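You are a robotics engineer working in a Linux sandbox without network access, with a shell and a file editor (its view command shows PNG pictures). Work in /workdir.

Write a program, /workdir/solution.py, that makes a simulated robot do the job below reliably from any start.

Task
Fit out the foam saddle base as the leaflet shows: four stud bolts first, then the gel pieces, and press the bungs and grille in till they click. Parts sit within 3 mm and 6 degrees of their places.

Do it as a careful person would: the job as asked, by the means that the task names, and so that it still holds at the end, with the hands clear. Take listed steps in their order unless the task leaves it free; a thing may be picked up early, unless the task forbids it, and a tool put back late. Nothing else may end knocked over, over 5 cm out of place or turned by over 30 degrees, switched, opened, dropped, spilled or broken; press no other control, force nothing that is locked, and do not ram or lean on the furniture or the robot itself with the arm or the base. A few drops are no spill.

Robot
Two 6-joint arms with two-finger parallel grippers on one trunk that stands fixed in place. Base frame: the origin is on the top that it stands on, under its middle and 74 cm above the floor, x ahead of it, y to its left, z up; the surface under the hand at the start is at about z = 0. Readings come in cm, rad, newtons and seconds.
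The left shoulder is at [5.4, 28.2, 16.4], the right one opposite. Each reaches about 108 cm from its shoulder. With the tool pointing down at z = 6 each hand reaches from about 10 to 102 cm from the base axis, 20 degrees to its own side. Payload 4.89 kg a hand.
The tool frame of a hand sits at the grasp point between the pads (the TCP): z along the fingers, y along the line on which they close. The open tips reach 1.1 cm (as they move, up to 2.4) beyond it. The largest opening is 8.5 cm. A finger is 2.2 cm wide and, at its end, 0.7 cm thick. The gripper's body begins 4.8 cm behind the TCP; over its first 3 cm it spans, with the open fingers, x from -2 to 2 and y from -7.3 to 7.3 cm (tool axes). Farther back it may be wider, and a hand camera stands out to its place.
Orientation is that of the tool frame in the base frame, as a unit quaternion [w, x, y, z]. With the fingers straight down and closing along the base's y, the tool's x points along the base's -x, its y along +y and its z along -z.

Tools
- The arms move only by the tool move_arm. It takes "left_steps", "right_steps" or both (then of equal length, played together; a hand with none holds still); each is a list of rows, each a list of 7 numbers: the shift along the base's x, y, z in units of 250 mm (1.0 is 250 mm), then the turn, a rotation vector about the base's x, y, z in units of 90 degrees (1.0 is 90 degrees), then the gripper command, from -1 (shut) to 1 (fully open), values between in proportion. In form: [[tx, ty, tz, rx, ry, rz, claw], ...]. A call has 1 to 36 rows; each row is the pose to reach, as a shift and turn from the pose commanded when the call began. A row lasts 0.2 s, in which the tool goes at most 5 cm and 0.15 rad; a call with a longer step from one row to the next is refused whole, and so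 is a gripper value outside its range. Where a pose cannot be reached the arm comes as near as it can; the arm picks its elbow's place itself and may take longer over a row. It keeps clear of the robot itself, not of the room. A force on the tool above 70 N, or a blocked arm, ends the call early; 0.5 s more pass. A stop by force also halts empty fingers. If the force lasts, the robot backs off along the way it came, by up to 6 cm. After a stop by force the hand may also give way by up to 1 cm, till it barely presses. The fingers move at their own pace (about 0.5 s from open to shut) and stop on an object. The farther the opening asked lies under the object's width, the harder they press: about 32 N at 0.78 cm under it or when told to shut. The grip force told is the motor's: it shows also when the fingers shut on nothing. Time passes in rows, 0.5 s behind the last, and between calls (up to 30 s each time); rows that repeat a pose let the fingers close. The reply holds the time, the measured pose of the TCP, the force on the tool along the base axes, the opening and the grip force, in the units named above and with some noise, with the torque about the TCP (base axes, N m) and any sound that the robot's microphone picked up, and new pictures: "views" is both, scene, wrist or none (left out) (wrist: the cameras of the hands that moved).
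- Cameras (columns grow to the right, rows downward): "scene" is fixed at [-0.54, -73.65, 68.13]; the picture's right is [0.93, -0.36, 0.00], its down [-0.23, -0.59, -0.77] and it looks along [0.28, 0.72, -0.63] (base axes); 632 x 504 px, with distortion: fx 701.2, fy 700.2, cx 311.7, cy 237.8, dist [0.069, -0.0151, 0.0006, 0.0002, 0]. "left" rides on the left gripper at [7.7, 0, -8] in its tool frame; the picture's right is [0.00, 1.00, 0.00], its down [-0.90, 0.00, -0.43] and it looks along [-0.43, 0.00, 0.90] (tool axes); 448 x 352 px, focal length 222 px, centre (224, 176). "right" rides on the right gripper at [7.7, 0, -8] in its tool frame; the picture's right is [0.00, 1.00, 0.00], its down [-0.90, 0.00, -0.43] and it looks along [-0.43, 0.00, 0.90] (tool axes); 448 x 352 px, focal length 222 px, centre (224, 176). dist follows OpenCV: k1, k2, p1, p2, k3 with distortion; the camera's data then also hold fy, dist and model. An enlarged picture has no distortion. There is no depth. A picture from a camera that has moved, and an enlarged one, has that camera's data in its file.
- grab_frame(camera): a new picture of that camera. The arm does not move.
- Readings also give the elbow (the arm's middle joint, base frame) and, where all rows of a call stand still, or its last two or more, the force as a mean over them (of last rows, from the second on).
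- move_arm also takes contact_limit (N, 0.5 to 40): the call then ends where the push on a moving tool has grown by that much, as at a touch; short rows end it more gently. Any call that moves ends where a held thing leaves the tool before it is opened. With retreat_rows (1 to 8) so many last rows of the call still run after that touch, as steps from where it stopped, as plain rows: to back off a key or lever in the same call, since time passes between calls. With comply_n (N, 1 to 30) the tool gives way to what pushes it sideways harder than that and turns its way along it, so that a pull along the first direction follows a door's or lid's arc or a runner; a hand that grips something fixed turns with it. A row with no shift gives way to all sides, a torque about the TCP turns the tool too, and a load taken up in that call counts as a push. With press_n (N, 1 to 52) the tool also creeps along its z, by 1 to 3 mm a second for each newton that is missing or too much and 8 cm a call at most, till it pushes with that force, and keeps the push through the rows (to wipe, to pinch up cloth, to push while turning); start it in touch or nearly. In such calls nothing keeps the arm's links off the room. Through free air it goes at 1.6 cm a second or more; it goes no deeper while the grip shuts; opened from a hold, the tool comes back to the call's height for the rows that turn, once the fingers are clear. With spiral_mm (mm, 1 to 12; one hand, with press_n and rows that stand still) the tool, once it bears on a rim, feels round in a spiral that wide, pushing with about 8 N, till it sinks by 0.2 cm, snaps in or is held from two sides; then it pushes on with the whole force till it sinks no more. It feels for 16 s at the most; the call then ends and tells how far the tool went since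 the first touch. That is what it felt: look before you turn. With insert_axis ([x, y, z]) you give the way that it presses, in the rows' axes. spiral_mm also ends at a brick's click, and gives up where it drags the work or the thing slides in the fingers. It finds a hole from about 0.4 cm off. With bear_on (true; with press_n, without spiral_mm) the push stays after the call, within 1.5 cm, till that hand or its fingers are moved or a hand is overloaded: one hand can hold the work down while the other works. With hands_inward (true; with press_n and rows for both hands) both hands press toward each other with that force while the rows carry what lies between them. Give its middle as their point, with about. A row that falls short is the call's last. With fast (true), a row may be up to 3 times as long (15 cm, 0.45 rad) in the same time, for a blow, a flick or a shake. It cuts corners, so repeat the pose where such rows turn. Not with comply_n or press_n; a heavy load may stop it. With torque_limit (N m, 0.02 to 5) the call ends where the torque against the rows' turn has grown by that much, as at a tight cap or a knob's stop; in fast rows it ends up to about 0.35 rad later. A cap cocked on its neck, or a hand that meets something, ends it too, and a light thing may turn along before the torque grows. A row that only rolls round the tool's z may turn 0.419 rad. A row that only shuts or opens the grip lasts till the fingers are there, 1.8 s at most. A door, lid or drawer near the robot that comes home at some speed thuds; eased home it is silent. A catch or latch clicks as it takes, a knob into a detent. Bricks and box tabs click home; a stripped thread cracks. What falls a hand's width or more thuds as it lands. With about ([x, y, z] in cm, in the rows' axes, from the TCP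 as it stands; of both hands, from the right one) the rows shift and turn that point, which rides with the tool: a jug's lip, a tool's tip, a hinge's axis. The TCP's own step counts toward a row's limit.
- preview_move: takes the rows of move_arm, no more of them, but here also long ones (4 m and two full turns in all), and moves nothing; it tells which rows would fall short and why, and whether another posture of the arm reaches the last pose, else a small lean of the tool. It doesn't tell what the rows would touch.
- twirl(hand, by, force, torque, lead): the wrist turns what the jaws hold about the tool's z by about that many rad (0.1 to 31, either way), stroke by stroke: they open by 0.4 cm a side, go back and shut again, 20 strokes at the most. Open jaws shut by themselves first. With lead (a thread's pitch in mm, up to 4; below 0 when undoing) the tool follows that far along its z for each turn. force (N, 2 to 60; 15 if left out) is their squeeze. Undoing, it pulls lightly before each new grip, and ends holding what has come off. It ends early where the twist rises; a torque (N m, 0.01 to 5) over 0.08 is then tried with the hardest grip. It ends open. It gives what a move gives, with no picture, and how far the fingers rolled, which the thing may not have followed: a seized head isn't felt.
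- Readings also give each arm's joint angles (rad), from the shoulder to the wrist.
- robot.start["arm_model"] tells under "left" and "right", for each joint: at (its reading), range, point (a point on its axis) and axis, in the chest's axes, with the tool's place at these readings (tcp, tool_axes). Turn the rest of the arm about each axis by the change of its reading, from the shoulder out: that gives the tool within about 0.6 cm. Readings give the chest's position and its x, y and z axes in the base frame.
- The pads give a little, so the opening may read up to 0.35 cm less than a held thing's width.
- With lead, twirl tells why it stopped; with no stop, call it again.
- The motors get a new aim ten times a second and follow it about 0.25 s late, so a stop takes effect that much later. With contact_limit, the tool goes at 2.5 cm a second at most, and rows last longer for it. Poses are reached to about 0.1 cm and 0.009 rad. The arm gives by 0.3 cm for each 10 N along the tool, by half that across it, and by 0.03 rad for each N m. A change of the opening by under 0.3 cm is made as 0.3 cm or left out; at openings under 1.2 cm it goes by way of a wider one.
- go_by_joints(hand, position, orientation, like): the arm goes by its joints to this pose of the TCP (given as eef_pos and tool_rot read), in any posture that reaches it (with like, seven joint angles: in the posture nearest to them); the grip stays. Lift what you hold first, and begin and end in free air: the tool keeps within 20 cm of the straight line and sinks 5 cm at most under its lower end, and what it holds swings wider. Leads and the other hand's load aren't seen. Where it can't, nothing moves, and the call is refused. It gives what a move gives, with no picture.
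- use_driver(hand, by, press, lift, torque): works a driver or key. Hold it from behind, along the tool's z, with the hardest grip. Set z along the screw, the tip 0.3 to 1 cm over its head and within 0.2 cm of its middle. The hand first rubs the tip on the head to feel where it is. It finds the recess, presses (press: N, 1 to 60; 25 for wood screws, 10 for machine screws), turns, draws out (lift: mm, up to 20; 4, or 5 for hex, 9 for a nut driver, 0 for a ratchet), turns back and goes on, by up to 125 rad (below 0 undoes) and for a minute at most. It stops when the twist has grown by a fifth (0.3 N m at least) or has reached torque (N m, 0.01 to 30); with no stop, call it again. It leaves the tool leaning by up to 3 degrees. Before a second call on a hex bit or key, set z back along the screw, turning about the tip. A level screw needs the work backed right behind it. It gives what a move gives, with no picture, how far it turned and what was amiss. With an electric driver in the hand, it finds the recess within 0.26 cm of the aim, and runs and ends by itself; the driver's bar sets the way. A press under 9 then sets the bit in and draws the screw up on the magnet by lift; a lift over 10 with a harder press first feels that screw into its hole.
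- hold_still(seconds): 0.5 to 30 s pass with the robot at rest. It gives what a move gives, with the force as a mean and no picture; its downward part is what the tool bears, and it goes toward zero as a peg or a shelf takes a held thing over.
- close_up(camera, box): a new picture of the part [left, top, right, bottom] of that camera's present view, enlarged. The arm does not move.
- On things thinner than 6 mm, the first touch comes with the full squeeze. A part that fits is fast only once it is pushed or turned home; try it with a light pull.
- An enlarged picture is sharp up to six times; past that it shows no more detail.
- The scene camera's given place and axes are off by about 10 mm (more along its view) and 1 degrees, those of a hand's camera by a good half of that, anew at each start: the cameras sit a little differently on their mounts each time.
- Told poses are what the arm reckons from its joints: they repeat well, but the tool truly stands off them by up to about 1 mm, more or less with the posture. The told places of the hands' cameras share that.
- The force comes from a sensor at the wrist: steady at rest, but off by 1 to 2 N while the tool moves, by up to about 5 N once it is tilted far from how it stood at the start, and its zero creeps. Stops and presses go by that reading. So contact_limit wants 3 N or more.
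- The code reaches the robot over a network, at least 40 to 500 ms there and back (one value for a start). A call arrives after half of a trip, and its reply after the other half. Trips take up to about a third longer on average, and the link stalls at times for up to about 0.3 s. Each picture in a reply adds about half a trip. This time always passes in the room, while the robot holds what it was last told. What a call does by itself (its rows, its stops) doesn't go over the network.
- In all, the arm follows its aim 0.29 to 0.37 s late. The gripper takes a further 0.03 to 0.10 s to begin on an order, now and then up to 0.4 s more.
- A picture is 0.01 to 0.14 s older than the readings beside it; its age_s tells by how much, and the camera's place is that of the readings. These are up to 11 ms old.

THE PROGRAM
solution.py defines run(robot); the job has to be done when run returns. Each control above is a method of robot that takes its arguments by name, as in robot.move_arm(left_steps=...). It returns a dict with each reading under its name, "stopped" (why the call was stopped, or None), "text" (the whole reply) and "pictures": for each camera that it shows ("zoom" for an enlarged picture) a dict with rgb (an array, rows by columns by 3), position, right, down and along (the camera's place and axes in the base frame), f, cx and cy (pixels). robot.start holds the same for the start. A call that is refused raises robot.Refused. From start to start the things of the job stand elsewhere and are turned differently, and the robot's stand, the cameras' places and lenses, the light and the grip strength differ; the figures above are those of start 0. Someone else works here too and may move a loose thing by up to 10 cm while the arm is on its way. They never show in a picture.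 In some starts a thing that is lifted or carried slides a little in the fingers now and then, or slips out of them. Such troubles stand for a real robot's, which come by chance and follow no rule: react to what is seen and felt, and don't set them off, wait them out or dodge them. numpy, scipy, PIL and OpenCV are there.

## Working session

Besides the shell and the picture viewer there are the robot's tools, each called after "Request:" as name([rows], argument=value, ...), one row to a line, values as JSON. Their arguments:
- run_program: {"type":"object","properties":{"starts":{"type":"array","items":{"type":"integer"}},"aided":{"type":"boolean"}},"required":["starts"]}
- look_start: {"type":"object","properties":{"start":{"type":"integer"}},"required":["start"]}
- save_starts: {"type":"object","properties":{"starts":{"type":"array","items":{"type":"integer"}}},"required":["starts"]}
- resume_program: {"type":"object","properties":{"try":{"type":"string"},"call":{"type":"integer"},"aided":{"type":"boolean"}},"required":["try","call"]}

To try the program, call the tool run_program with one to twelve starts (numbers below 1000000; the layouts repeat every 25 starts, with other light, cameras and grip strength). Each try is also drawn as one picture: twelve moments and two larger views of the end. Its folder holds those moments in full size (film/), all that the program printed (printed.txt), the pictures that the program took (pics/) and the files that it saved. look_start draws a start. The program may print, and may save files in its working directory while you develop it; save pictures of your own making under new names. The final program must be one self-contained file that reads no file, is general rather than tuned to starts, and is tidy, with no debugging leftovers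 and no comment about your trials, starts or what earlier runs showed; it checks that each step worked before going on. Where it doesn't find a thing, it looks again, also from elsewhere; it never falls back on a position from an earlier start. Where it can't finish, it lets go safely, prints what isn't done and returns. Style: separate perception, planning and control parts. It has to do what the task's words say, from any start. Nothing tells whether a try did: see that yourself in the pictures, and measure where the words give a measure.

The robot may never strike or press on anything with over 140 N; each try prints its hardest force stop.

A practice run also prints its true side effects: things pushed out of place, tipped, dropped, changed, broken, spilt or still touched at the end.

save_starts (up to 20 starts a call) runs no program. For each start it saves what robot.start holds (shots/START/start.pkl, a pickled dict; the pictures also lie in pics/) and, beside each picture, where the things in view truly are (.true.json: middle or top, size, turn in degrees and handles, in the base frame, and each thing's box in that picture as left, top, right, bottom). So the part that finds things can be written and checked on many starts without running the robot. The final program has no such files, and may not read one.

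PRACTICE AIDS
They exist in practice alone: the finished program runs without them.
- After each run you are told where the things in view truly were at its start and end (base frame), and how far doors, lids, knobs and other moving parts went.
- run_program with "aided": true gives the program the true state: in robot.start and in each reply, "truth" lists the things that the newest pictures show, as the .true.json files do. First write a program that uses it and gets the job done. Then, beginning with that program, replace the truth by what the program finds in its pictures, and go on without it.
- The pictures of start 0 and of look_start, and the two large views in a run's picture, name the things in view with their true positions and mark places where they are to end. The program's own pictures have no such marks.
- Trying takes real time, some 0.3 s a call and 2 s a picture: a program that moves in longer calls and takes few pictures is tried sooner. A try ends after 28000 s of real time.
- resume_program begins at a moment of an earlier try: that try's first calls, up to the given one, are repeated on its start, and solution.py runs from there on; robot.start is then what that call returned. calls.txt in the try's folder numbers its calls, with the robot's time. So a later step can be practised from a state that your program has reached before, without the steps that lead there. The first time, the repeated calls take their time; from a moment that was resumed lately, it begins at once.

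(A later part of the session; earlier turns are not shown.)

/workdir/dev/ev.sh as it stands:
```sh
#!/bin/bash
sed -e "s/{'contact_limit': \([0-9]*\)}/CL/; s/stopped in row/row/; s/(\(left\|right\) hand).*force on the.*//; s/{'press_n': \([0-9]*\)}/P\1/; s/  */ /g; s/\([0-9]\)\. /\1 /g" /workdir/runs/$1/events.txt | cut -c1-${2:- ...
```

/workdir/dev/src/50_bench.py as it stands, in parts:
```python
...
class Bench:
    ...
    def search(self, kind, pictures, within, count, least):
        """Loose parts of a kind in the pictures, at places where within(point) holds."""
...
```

Request:
run_program(starts=[1017,1021,1102,1023,1024,1026,1028,1029,1030,1031,1032,1033], aided=true)

```text
start 1017: the program ran to its end; ended at 771 s after 472 calls; force stops 0; side effects: none; picture: runs/037_start1017/film.png
truly, at the start (base frame, cm): stud bolt middle [20.1, 21.4, 3.6], turned -33.0 degrees; stud bolt middle [29.3, 15.5, 3.6], turned 164.0 degrees; stud bolt middle [29.0, 24.0, 3.6], turned -90.0 degrees; large gel pad middle [16.7, -9.3, 1.4], turned -56.0 degrees; large gel pad middle [25.6, -30.3, 2.0], turned -29.0 degrees; slim gel strip middle [38.0, -16.6, 2.0], turned -170.0 degrees; slim gel strip middle [37.0, -33.6, 1.0], turned -70.0 degrees; orange bung middle [36.5, 17.0, 2.0], turned -90.0 degrees; orange bung middle [38.7, 23.8, 2.0], turned -161.0 degrees; vent grille middle [45.0, 17.0, 2.0], turned -75.0 degrees; gel leaflet middle [63.0, 0.0, 13.3], turned -90.0 degrees; yellow cloth middle [37.6, 48.2, 1.8], its own corners [[26.0, 44.4, 0.1], [35.1, 47.7, 0.1], [49.4, 57.6, 0.1], [38.7, 43.6, 5.5]], 21% lying open; foam saddle base middle [36.2, 0.0, 5.2], turned -90.0 degrees; gel work board middle [35.5, 0.0, 2.3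], turned -90.0 degrees
truly, at the end (base frame, cm): large gel pad middle [28.7, -5.1, 7.3], turned -90.0 degrees; large gel pad middle [28.7, 5.2, 7.3], turned -90.0 degrees; slim gel strip middle [36.3, 3.8, 7.3], turned -115.0 degrees; slim gel strip middle [36.3, -3.7, 7.3], turned 115.0 degrees; orange bung middle [41.9, 0.0, 7.3], turned -20.0 degrees; orange bung middle [46.1, 0.0, 7.3], turned -91.0 degrees; vent grille middle [31.0, 0.0, 7.3], turned -89.0 degrees
All parts are fitted.
tilts [0, 0, 0, 0, 0, 0, 0] clicks 3
t 771 cpu 62 pics 108 previews [12, 109]

start 1021: the program ran to its end; ended at 855 s after 459 calls; force stops 0; side effects: none; picture: runs/037_start1021/film.png
truly, at the start (base frame, cm): stud bolt middle [24.0, 19.0, 3.6], turned -90.0 degrees; stud bolt middle [16.7, 21.9, 2.4], turned 60.0 degrees; stud bolt middle [29.0, 19.0, 3.6], turned -90.0 degrees; stud bolt middle [29.0, 24.0, 3.6], turned -90.0 degrees; large gel pad middle [15.4, -6.9, 0.8], turned 66.0 degrees; large gel pad middle [21.8, -30.8, 2.0], turned -50.0 degrees; slim gel strip middle [41.9, -14.3, 2.0], turned -102.0 degrees; slim gel strip middle [38.5, -26.7, 2.0], turned 36.0 degrees; orange bung middle [36.5, 17.0, 2.0], turned -90.0 degrees; orange bung middle [42.7, 27.9, 2.0], turned 59.0 degrees; vent grille middle [41.4, 15.7, 2.0], turned -172.0 degrees; gel leaflet middle [63.4, -1.6, 13.3], turned -89.0 degrees; yellow cloth middle [37.6, 48.2, 1.8], its own corners [[26.0, 44.4, 0.1], [35.1, 47.7, 0.1], [49.4, 57.6, 0.1], [38.7, 43.6, 5.5]], 21% lying open; foam saddle base middle [36.2, 0.0, 5.2], turned -90.0 degrees; gel work board middle [35.5, 0.0, 2.3], turned -90.0 degrees
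truly, at the end (base frame, cm): large gel pad middle [28.8, 5.3, 7.3], turned -91.0 degrees; large gel pad middle [28.7, -5.1, 7.3], turned -90.0 degrees; slim gel strip middle [36.4, -3.6, 7.3], turned -65.0 degrees; slim gel strip middle [36.5, 3.7, 7.3], turned 63.0 degrees; orange bung middle [46.2, -0.1, 7.3], turned 163.0 degrees; orange bung middle [42.0, -0.1, 7.3], turned -60.0 degrees; vent grille middle [31.1, 0.1, 7.3], turned -91.0 degrees
right large gel pad: the part is no longer where it was; looking again
All parts are fitted.
tilts [0, 0, 0, 0, 0, 0, 0] clicks 3
t 855 cpu 61 pics 107 previews [12, 105]

start 1102: the program ran to its end; ended at 729 s after 433 calls; force stops 0; side effects: none; picture: runs/037_start1102/film.png
truly, at the start (base frame, cm): stud bolt middle [17.4, 20.3, 3.6], turned -24.0 degrees; stud bolt middle [25.2, 21.0, 3.6], turned -79.0 degrees; stud bolt middle [24.0, 29.0, 3.6], turned -90.0 degrees; large gel pad middle [20.5, -12.0, 2.0], turned -70.0 degrees; large gel pad middle [15.0, -23.8, 2.0], turned -13.0 degrees; slim gel strip middle [41.8, -14.5, 2.0], turned -85.0 degrees; slim gel strip middle [31.7, -27.3, 1.6], turned -165.0 degrees; orange bung middle [31.5, 22.0, 2.0], turned -90.0 degrees; orange bung middle [37.9, 32.3, 2.0], turned -32.0 degrees; vent grille middle [40.0, 22.0, 2.0], turned -75.0 degrees; gel leaflet middle [57.9, 3.6, 13.3], turned -90.0 degrees; foam saddle base middle [31.2, 5.0, 5.2], turned -90.0 degrees; gel work board middle [30.5, 5.0, 2.3], turned -90.0 degrees; yellow cloth middle [32.6, 53.2, 1.8], its own corners [[21.0, 49.4, 0.1], [30.1, 52.7, 0.1], [44.4, 62.6, 0.1], [33.7, 48.6, 5.5]], 21% lying open
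truly, at the end (base frame, cm): large gel pad middle [23.8, 10.4, 7.3], turned -91.0 degrees; large gel pad middle [23.6, 0.0, 7.3], turned -91.0 degrees; slim gel strip middle [31.3, 8.7, 7.3], turned -117.0 degrees; slim gel strip middle [31.1, 1.3, 7.3], turned -65.0 degrees; orange bung middle [41.0, 4.7, 7.3], turned 159.0 degrees; orange bung middle [36.8, 4.9, 7.3], turned -158.0 degrees; vent grille middle [25.9, 5.1, 7.3], turned -91.0 degrees
All parts are fitted.
tilts [0, 0, 0, 0, 0, 0, 0] clicks 3
t 729 cpu 57 pics 99 previews [9, 99]

start 1023: the program ran to its end; ended at 873 s after 486 calls; force stops 0; side effects: none; picture: runs/037_start1023/film.png
truly, at the start (base frame, cm): stud bolt middle [15.7, 17.5, 3.6], turned -4.0 degrees; stud bolt middle [12.1, 21.0, 0.6], turned 93.0 degrees; stud bolt middle [23.7, 16.1, 3.6], turned 91.0 degrees; stud bolt middle [24.0, 24.0, 3.6], turned -90.0 degrees; large gel pad middle [14.2, -18.1, 2.0], turned 99.0 degrees; large gel pad middle [24.2, -27.3, 2.0], turned -3.0 degrees; slim gel strip middle [34.6, -16.1, 2.0], turned -20.0 degrees; slim gel strip middle [32.1, -27.3, 2.0], turned 75.0 degrees; orange bung middle [31.5, 17.0, 2.0], turned -90.0 degrees; orange bung middle [38.9, 27.5, 2.0], turned 28.0 degrees; vent grille middle [40.0, 17.0, 2.0], turned -75.0 degrees; gel leaflet middle [58.7, -0.8, 13.3], turned -89.0 degrees; foam saddle base middle [31.2, 0.0, 5.2], turned -90.0 degrees; yellow cloth middle [32.6, 48.2, 1.8], its own corners [[21.0, 44.4, 0.1], [30.1, 47.7, 0.1], [44.4, 57.6, 0.1], [33.7, 43.6, 5.5]], 21% lying open; gel work board middle [30.5, 0.0, 2.3], turned -90.0 degrees
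truly, at the end (base frame, cm): large gel pad middle [23.8, -5.1, 7.3], turned -90.0 degrees; large gel pad middle [23.8, 5.2, 7.3], turned -90.0 degrees; slim gel strip middle [31.2, -3.7, 7.3], turned 116.0 degrees; slim gel strip middle [31.3, 3.8, 7.3], turned 64.0 degrees; orange bung middle [41.1, 0.0, 7.3], turned 150.0 degrees; orange bung middle [36.9, 0.0, 7.3], turned -106.0 degrees; vent grille middle [26.0, 0.0, 7.3], turned -90.0 degrees
All parts are fitted.
tilts [0, 0, 0, 0, 0, 0, 0] clicks 3
t 872 cpu 120 pics 110 previews [18, 108]

start 1024: the program ran to its end; ended at 771 s after 430 calls; force stops 0; side effects: none; picture: runs/037_start1024/film.png
truly, at the start (base frame, cm): stud bolt middle [20.0, 12.7, 3.6], turned 131.0 degrees; stud bolt middle [20.3, 21.0, 3.6], turned -136.0 degrees; stud bolt middle [29.0, 14.0, 3.6], turned -90.0 degrees; stud bolt middle [29.0, 19.0, 3.6], turned -90.0 degrees; large gel pad middle [25.5, -22.0, 2.0], turned -70.0 degrees; large gel pad middle [28.1, -31.6, 2.0], turned -167.0 degrees; slim gel strip middle [44.8, -19.7, 2.0], turned -75.0 degrees; slim gel strip middle [37.8, -34.6, 2.0], turned -173.0 degrees; orange bung middle [38.3, 9.0, 2.0], turned -5.0 degrees; orange bung middle [45.5, 23.9, 2.0], turned -137.0 degrees; vent grille middle [45.0, 12.0, 2.0], turned -75.0 degrees; gel leaflet middle [63.7, -3.9, 13.3], turned -90.0 degrees; yellow cloth middle [37.6, 43.2, 1.8], its own corners [[26.0, 39.4, 0.1], [35.1, 42.7, 0.1], [49.4, 52.6, 0.1], [38.7, 38.6, 5.5]], 21% lying open; foam saddle base middle [36.2, -5.0, 5.2], turned -90.0 degrees
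truly, at the end (base frame, cm): large gel pad middle [28.7, -10.1, 7.3], turned -90.0 degrees; large gel pad middle [28.8, 0.3, 7.3], turned -90.0 degrees; slim gel strip middle [36.4, -1.3, 7.3], turned -116.0 degrees; slim gel strip middle [36.4, -8.7, 7.3], turned -65.0 degrees; orange bung middle [41.9, -5.0, 7.3], turned -62.0 degrees; orange bung middle [46.1, -5.0, 7.3], turned 90.0 degrees; vent grille middle [31.0, -4.9, 7.3], turned -90.0 degrees
All parts are fitted.
tilts [0, 0, 0, 0, 0, 0, 0] clicks 3
t 770 cpu 58 pics 99 previews [9, 99]

start 1026: the program ran to its end; ended at 836 s after 451 calls; force stops 0; side effects: none; picture: runs/037_start1026/film.png
truly, at the start (base frame, cm): stud bolt middle [14.0, 24.0, 3.6], turned -90.0 degrees; stud bolt middle [14.0, 29.0, 3.6], turned -90.0 degrees; stud bolt middle [19.0, 24.0, 3.6], turned -90.0 degrees; stud bolt middle [19.0, 29.0, 3.6], turned -90.0 degrees; large gel pad middle [5.3, -14.2, 0.8], turned -174.0 degrees; large gel pad middle [5.6, -23.6, 0.8], turned 84.0 degrees; slim gel strip middle [30.8, -15.3, 2.0], turned -141.0 degrees; slim gel strip middle [28.9, -24.3, 2.0], turned -170.0 degrees; orange bung middle [26.5, 22.0, 2.0], turned -90.0 degrees; orange bung middle [29.0, 34.4, 2.0], turned -115.0 degrees; vent grille middle [35.0, 22.0, 2.0], turned -75.0 degrees; gel leaflet middle [53.0, 5.0, 13.3], turned -90.0 degrees; yellow cloth middle [27.6, 53.2, 1.8], its own corners [[16.0, 49.4, 0.1], [25.1, 52.7, 0.1], [39.4, 62.7, 0.1], [28.6, 48.6, 5.5]], 21% lying open; foam saddle base middle [26.2, 5.0, 5.2], turned -90.0 degrees; gel work board middle [25.5, 5.0, 2.3], turned -90.0 degrees
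truly, at the end (base frame, cm): large gel pad middle [18.8, -0.2, 7.3], turned -90.0 degrees; large gel pad middle [18.8, 10.2, 7.3], turned -90.0 degrees; slim gel strip middle [26.3, 1.3, 7.3], turned -64.0 degrees; slim gel strip middle [26.3, 8.7, 7.3], turned -116.0 degrees; orange bung middle [36.1, 5.0, 7.3], turned 156.0 degrees; orange bung middle [31.9, 5.0, 7.3], turned 106.0 degrees; vent grille middle [21.0, 5.0, 7.3], turned -90.0 degrees
left large gel pad: the part slipped out of the fingers; looking again
All parts are fitted.
tilts [0, 0, 0, 0, 0, 0, 0] clicks 3
t 835 cpu 60 pics 105 previews [0, 106]

start 1028: the program ran to its end; ended at 749 s after 431 calls; force stops 0; side effects: none; picture: runs/037_start1028/film.png
truly, at the start (base frame, cm): stud bolt middle [20.8, 19.0, 3.6], turned -113.0 degrees; stud bolt middle [18.9, 24.2, 2.4], turned 89.0 degrees; stud bolt middle [29.1, 15.2, 3.6], turned 140.0 degrees; stud bolt middle [29.0, 24.0, 3.6], turned -90.0 degrees; large gel pad middle [14.3, -5.3, 0.8], turned 170.0 degrees; large gel pad middle [27.3, -33.6, 1.4], turned 61.0 degrees; slim gel strip middle [40.9, -16.2, 2.0], turned 26.0 degrees; slim gel strip middle [37.0, -22.0, 2.0], turned -102.0 degrees; orange bung middle [38.5, 32.7, 0.8], turned 78.0 degrees; vent grille middle [43.5, 17.0, 2.0], turned 16.0 degrees; gel leaflet middle [63.5, 4.6, 13.3], turned -90.0 degrees; foam saddle base middle [36.2, 0.0, 5.2], turned -90.0 degrees; gel work board middle [35.5, 0.0, 2.3], turned -90.0 degrees; yellow cloth middle [37.6, 48.2, 1.8], its own corners [[26.0, 44.4, 0.1], [35.1, 47.7, 0.1], [49.4, 57.6, 0.1], [38.7, 43.6, 5.5]], 21% lying open
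truly, at the end (base frame, cm): large gel pad middle [28.7, -5.2, 7.3], turned -91.0 degrees; large gel pad middle [28.7, 5.3, 7.3], turned -90.0 degrees; slim gel strip middle [36.3, -3.8, 7.3], turned 116.0 degrees; slim gel strip middle [36.2, 3.7, 7.3], turned -116.0 degrees; vent grille middle [31.0, 0.0, 7.3], turned -90.0 degrees
All parts are fitted.
tilts [0, 0, 0, 0, 0] clicks 3
t 749 cpu 57 pics 99 previews [12, 98]

start 1029: the program ran to its end; ended at 816 s after 434 calls; force stops 0; side effects: none; picture: runs/037_start1029/film.png
truly, at the start (base frame, cm): stud bolt middle [24.0, 19.0, 3.6], turned -90.0 degrees; stud bolt middle [19.9, 21.6, 3.6], turned -121.0 degrees; stud bolt middle [29.6, 16.1, 3.6], turned -104.0 degrees; stud bolt middle [29.0, 24.0, 3.6], turned -90.0 degrees; large gel pad middle [22.8, -15.5, 2.0], turned 67.0 degrees; large gel pad middle [18.9, -30.1, 1.9], turned -109.0 degrees; slim gel strip middle [44.2, -19.7, 2.0], turned -91.0 degrees; slim gel strip middle [36.7, -26.1, 2.0], turned 27.0 degrees; orange bung middle [36.5, 17.0, 2.0], turned -90.0 degrees; orange bung middle [39.9, 24.9, 2.0], turned 117.0 degrees; vent grille middle [47.3, 17.0, 2.0], turned -79.0 degrees; gel leaflet middle [63.0, 0.0, 13.3], turned -90.0 degrees; foam saddle base middle [36.2, 0.0, 5.2], turned -90.0 degrees; gel work board middle [35.5, 0.0, 2.3], turned -90.0 degrees; yellow cloth middle [37.6, 48.2, 1.8], its own corners [[26.0, 44.4, 0.1], [35.1, 47.7, 0.1], [49.4, 57.6, 0.1], [38.7, 43.6, 5.5]], 21% lying open
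truly, at the end (base frame, cm): large gel pad middle [28.7, 5.3, 7.3], turned -89.0 degrees; large gel pad middle [28.7, -5.0, 7.3], turned -91.0 degrees; slim gel strip middle [36.3, -3.6, 7.3], turned -65.0 degrees; slim gel strip middle [36.4, 3.7, 7.3], turned 64.0 degrees; orange bung middle [46.1, -0.1, 7.3], turned 168.0 degrees; orange bung middle [41.9, 0.0, 7.3], turned 8.0 degrees; vent grille middle [31.0, 0.1, 7.3], turned -91.0 degrees
All parts are fitted.
tilts [0, 0, 0, 0, 0, 0, 0] clicks 3
t 816 cpu 57 pics 99 previews [12, 99]

start 1030: the program ran to its end; ended at 799 s after 460 calls; force stops 0; side effects: none; picture: runs/037_start1030/film.png
truly, at the start (base frame, cm): stud bolt middle [19.6, 8.8, 3.6], turned -5.0 degrees; stud bolt middle [12.9, 19.1, 2.4], turned -123.0 degrees; stud bolt middle [24.0, 14.0, 3.6], turned -90.0 degrees; stud bolt middle [24.0, 19.0, 3.6], turned -90.0 degrees; large gel pad middle [30.6, -37.9, 1.5], turned 137.0 degrees; slim gel strip middle [43.5, -21.0, 2.0], turned 137.0 degrees; slim gel strip middle [32.0, -27.0, 2.0], turned -102.0 degrees; orange bung middle [31.5, 12.0, 2.0], turned -90.0 degrees; orange bung middle [34.7, 22.6, 2.0], turned 108.0 degrees; vent grille middle [40.0, 12.0, 2.0], turned -75.0 degrees; gel leaflet middle [58.0, -5.0, 13.3], turned -90.0 degrees; foam saddle base middle [31.2, -5.0, 5.2], turned -90.0 degrees; yellow cloth middle [32.6, 43.2, 1.8], its own corners [[21.0, 39.4, 0.1], [30.1, 42.7, 0.1], [44.4, 52.6, 0.1], [33.7, 38.6, 5.5]], 21% lying open
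truly, at the end (base frame, cm): large gel pad middle [23.8, 0.3, 7.3], turned -91.0 degrees; large gel pad middle [23.6, -10.1, 7.3], turned -91.0 degrees; slim gel strip middle [31.2, -8.7, 7.3], turned -64.0 degrees; slim gel strip middle [31.4, -1.2, 7.3], turned -116.0 degrees; orange bung middle [36.9, -5.0, 7.3], turned -1.0 degrees; vent grille middle [26.0, -4.9, 7.3], turned -90.0 degrees
right large gel pad: the fingers did not close on the part; looking again
All parts are fitted.
tilts [0, 0, 0, 0, 0, 0] clicks 3
t 799 cpu 53 pics 105 previews [15, 105]

start 1031: the program ran to its end; ended at 852 s after 430 calls; force stops 0; side effects: none; picture: runs/037_start1031/film.png
truly, at the start (base frame, cm): stud bolt middle [23.8, 10.0, 3.6], turned -3.0 degrees; stud bolt middle [24.0, 19.0, 3.6], turned -90.0 degrees; stud bolt middle [29.0, 14.0, 3.6], turned -90.0 degrees; stud bolt middle [29.0, 19.0, 3.6], turned -90.0 degrees; large gel pad middle [22.0, -21.3, 2.0], turned -78.0 degrees; large gel pad middle [22.7, -31.7, 2.0], turned -157.0 degrees; slim gel strip middle [44.2, -24.3, 2.0], turned 163.0 degrees; slim gel strip middle [37.0, -27.0, 2.0], turned -102.0 degrees; orange bung middle [36.5, 12.0, 2.0], turned -90.0 degrees; orange bung middle [39.7, 22.1, 2.0], turned -22.0 degrees; vent grille middle [45.0, 12.0, 2.0], turned -75.0 degrees; gel leaflet middle [63.2, -6.6, 13.3], turned -90.0 degrees; foam saddle base middle [36.2, -5.0, 5.2], turned -90.0 degrees; yellow cloth middle [37.6, 43.2, 1.8], its own corners [[26.0, 39.4, 0.1], [35.1, 42.7, 0.1], [49.4, 52.6, 0.1], [38.7, 38.6, 5.5]], 21% lying open; gel work board middle [35.5, -5.0, 2.3], turned -90.0 degrees
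truly, at the end (base frame, cm): large gel pad middle [28.7, -10.1, 7.3], turned -90.0 degrees; large gel pad middle [28.7, 0.2, 7.3], turned -91.0 degrees; slim gel strip middle [36.3, -1.3, 7.3], turned -117.0 degrees; slim gel strip middle [36.2, -8.7, 7.3], turned -66.0 degrees; orange bung middle [46.1, -5.1, 7.3], turned 155.0 degrees; orange bung middle [41.9, -5.1, 7.3], turned -153.0 degrees; vent grille middle [31.0, -4.9, 7.3], turned -90.0 degrees
All parts are fitted.
tilts [0, 0, 0, 0, 0, 0, 0] clicks 3
t 852 cpu 60 pics 99 previews [9, 99]

start 1032: the program ran to its end; ended at 936 s after 440 calls; force stops 0; side effects: none; picture: runs/037_start1032/film.png
truly, at the start (base frame, cm): stud bolt middle [19.0, 19.0, 3.6], turned -90.0 degrees; stud bolt middle [24.0, 19.0, 3.6], turned -90.0 degrees; stud bolt middle [24.0, 24.0, 3.6], turned -90.0 degrees; large gel pad middle [12.0, -10.4, 0.8], turned -177.0 degrees; large gel pad middle [26.1, -35.0, 0.8], turned -155.0 degrees; slim gel strip middle [42.3, -19.2, 2.0], turned 27.0 degrees; slim gel strip middle [32.0, -22.0, 2.0], turned -102.0 degrees; orange bung middle [31.5, 17.0, 2.0], turned -90.0 degrees; orange bung middle [31.5, 26.9, 2.0], turned -76.0 degrees; vent grille middle [40.0, 17.0, 2.0], turned -75.0 degrees; gel leaflet middle [58.0, 1.5, 13.3], turned -91.0 degrees; foam saddle base middle [31.2, 0.0, 5.2], turned -90.0 degrees; yellow cloth middle [32.6, 48.2, 1.8], its own corners [[21.0, 44.4, 0.1], [30.1, 47.7, 0.1], [44.4, 57.6, 0.1], [33.7, 43.6, 5.5]], 21% lying open; gel work board middle [30.5, 0.0, 2.3], turned -90.0 degrees
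truly, at the end (base frame, cm): large gel pad middle [23.7, -5.0, 7.3], turned -91.0 degrees; large gel pad middle [23.8, 5.3, 7.3], turned -91.0 degrees; slim gel strip middle [31.4, 3.7, 7.3], turned 63.0 degrees; slim gel strip middle [31.2, -3.7, 7.3], turned -66.0 degrees; orange bung middle [41.1, -0.1, 7.3], turned 176.0 degrees; orange bung middle [36.9, 0.0, 7.3], turned 143.0 degrees; vent grille middle [26.0, 0.1, 7.3], turned -91.0 degrees
All parts are fitted.
tilts [0, 0, 0, 0, 0, 0, 0] clicks 3
t 935 cpu 57 pics 99 previews [18, 99]

start 1033: the program ran to its end; ended at 1030 s after 523 calls; force stops 0; side effects: none; picture: runs/037_start1033/film.png
truly, at the start (base frame, cm): stud bolt middle [21.1, 22.4, 3.6], turned -170.0 degrees; stud bolt middle [14.9, 24.5, 2.4], turned -135.0 degrees; stud bolt middle [29.0, 19.0, 3.6], turned -90.0 degrees; stud bolt middle [29.0, 24.0, 3.6], turned -90.0 degrees; large gel pad middle [15.9, -11.2, 1.4], turned 107.0 degrees; large gel pad middle [20.5, -28.2, 2.0], turned 9.0 degrees; slim gel strip middle [46.2, -18.7, 2.0], turned 176.0 degrees; slim gel strip middle [37.9, -25.5, 2.0], turned -121.0 degrees; orange bung middle [36.5, 17.0, 2.0], turned -90.0 degrees; orange bung middle [41.7, 27.1, 2.0], turned 57.0 degrees; vent grille middle [44.4, 14.5, 2.0], turned 108.0 degrees; yellow cloth middle [37.6, 48.2, 1.8], its own corners [[26.0, 44.4, 0.1], [35.1, 47.7, 0.1], [49.4, 57.6, 0.1], [38.7, 43.6, 5.5]], 21% lying open; gel leaflet middle [63.2, 5.2, 13.3], turned -91.0 degrees; foam saddle base middle [36.2, 0.0, 5.2], turned -90.0 degrees; gel work board middle [35.5, 0.0, 2.3], turned -90.0 degrees
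truly, at the end (base frame, cm): large gel pad middle [28.8, 5.2, 7.3], turned -90.0 degrees; large gel pad middle [28.7, -5.2, 7.3], turned -91.0 degrees; slim gel strip middle [36.3, -3.7, 7.3], turned -64.0 degrees; slim gel strip middle [36.3, 3.7, 7.3], turned -116.0 degrees; orange bung middle [46.1, -0.1, 7.3], turned 164.0 degrees; orange bung middle [41.9, -0.1, 7.3], turned -55.0 degrees; vent grille middle [31.0, 0.0, 7.3], turned 90.0 degrees
front nose stud bolt: the part slipped out of the fingers; looking again
right large gel pad: the part slipped out of the fingers; looking again
All parts are fitted.
tilts [0, 0, 0, 0, 0, 0, 0, 0, 0] clicks 3
t 1029 cpu 116 pics 122 previews [12, 124]
```

```bash
cd /workdir; cat > dev/chk.py <<'E'
import pickle,numpy as np,glob,re,sys
for r in sorted(glob.glob(f'/workdir/runs/{sys.argv[1]}_start*')):
    ev=open(r+'/events.txt').read().split('\n')
    S=[l for l in ev if 'seated' in l]
    errs=[np.array(re.search(r'err\[(.*)\]',l)[1].split(),float) for l in S if 'True' in l and 'err' in l]
    tilts={l.split('tilt')[-1] for l in S if 'True' in l}
    dz=[round(float(re.search(r'dz([-\d.]+)',l)[1])-.56,2) for l in ev if "contact_limit': 8" in l]
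    pecks=sum("contact_limit': 5" in l for l in ev)
    print(r[-13:],'seated',len(errs),'false',sum('False' in l for l in S),'max err %.2f'%max(np.linalg.norm(errs,axis=1)),tilts,dz,'touches',pecks)
E
python3 dev/chk.py 037; dev/ev.sh 037_start1030 150 | grep -B4 -A6 'did not close'; dev/ev.sh 037_start1033 150 | grep -B3 -A8 'slipped'
```

```text
037_start1017 seated 18 false 0 max err 0.14 {'0'} [0.07, 0.08, 0.04, -0.08] touches 3
037_start1021 seated 18 false 0 max err 0.19 {'0'} [-0.09, -0.07, -0.07, -0.05] touches 4
037_start1023 seated 18 false 0 max err 0.25 {'0'} [-0.06, -0.05, -0.04, -0.06] touches 4
037_start1024 seated 18 false 0 max err 0.20 {'1', '0'} [-0.03, -0.05, -0.02, -0.02] touches 2
037_start1026 seated 18 false 0 max err 0.15 {'0'} [-0.02, 0.0, 0.03, 0.0] touches 2
037_start1028 seated 18 false 0 max err 0.16 {'0'} [-0.05, -0.05, -0.04, -0.03] touches 3
037_start1029 seated 18 false 0 max err 0.19 {'0'} [0.01, -0.07, -0.06, -0.08] touches 4
037_start1030 seated 18 false 0 max err 0.20 {'0'} [-0.05, -0.04, -0.02, -0.05] touches 3
037_start1031 seated 18 false 0 max err 0.17 {'0'} [-0.14, -0.14, -0.11, -0.09] touches 2
037_start1032 seated 18 false 0 max err 0.18 {'0'} [-0.07, -0.09, -0.06, -0.07] touches 3
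037_start1033 seated 18 false 0 max err 0.18 {'0'} [-0.1, -0.1, -0.08, -0.06] touches 3
037_start1102 seated 18 false 0 max err 0.21 {'0'} [-0.07, -0.04, 0.0, -0.03] touches 3
 375.9 53 == right large gel pad
 375.9 53 -- call 218
 405.1 55 examine left [ 10.4 -27.8 0.8] tilt 1 q0.82 err[-0.1 -0.03 0.03] tilt0
 411.6 56 play CL dz0.12 z2.74 [1 1 1.] row 11 
 415.7 56 !! pick the fingers did not close on the part
 428.5 59 stock [(' pad', 10, -28, 1, 3, 0.75)]
 428.5 59 -- call 250
 437.6 61 examine left [ 10.4 -27.9 0.8] tilt 0 q0.80 err[-0.08 -0.05 -0.02] tilt0
 446.2 62 pick w5.00 lean12 cost3.13 
 454.3 63 held q0.82 [-0.04 -0 -0.01] [ 0.4 -0 0 ] err[-0.13 -0.06 -0.07] tilt12
 467.5 65 seated True err[-0.01 -0.03 0.01] tilt0
 260.9 35 -- call 144
 271.2 37 examine right [14.9 24.4 2.4] tilt 0 q0.68 err[ 0.03 -0.08 -0.04] tilt0
 280.2 38 pick w1.80 lean0 cost0.00 
 285.5 38 !! play the part slipped out of the fingers
 298.3 41 stock [('bolt', 21, 22, 4, 0, 0.61), ('bolt', 19, 22, 1, 64, 0.55)]
 298.3 41 -- call 167
 324.1 43 examine right [21.1 22.3 3.6] tilt 0 q0.63 err[-0 -0.09 -0.04] tilt0
 333.6 44 pick w1.80 lean0 cost0.00 
 340.9 45 held q0.66 [0.08 0.04 0.03] [-0.4 -0.1 -0.2] err[ 0.08 -0.18 0.06] tilt0
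 358.6 47 seated True err[ 0.02 -0.15 -0.05] tilt0
 358.6 47 == rear nose stud bolt
 358.6 47 -- call 191
--
 577.1 70 -- call 284
 608.2 72 examine left [ 20.4 -28.3 2 ] tilt 1 q0.81 err[-0.1 -0.08 -0.03] tilt0
 617.5 73 pick w4.99 lean0 cost0.00 
 622.8 73 !! play the part slipped out of the fingers
 636.5 76 stock [(' pad', 21, -26, 2, 1, 0.71)]
 636.5 76 -- call 312
 648.0 78 examine left [ 21.2 -26.1 2 ] tilt 0 q0.84 err[-0.06 -0.03 0.02] tilt0
 657.2 79 pick w4.99 lean0 cost0.00 
 665.1 80 held q0.92 [ 0.03 -0 0.01] [-0 0.3 -0.2] err[-0.04 -0.07 -0 ] tilt0
 678.9 82 seated True err[-0.07 -0.17 -0 ] tilt0
 692.3 82 play CL dz0.46 z10.42 [-1 0 1.] row 20 
 694.8 82 == left slim gel strip
```

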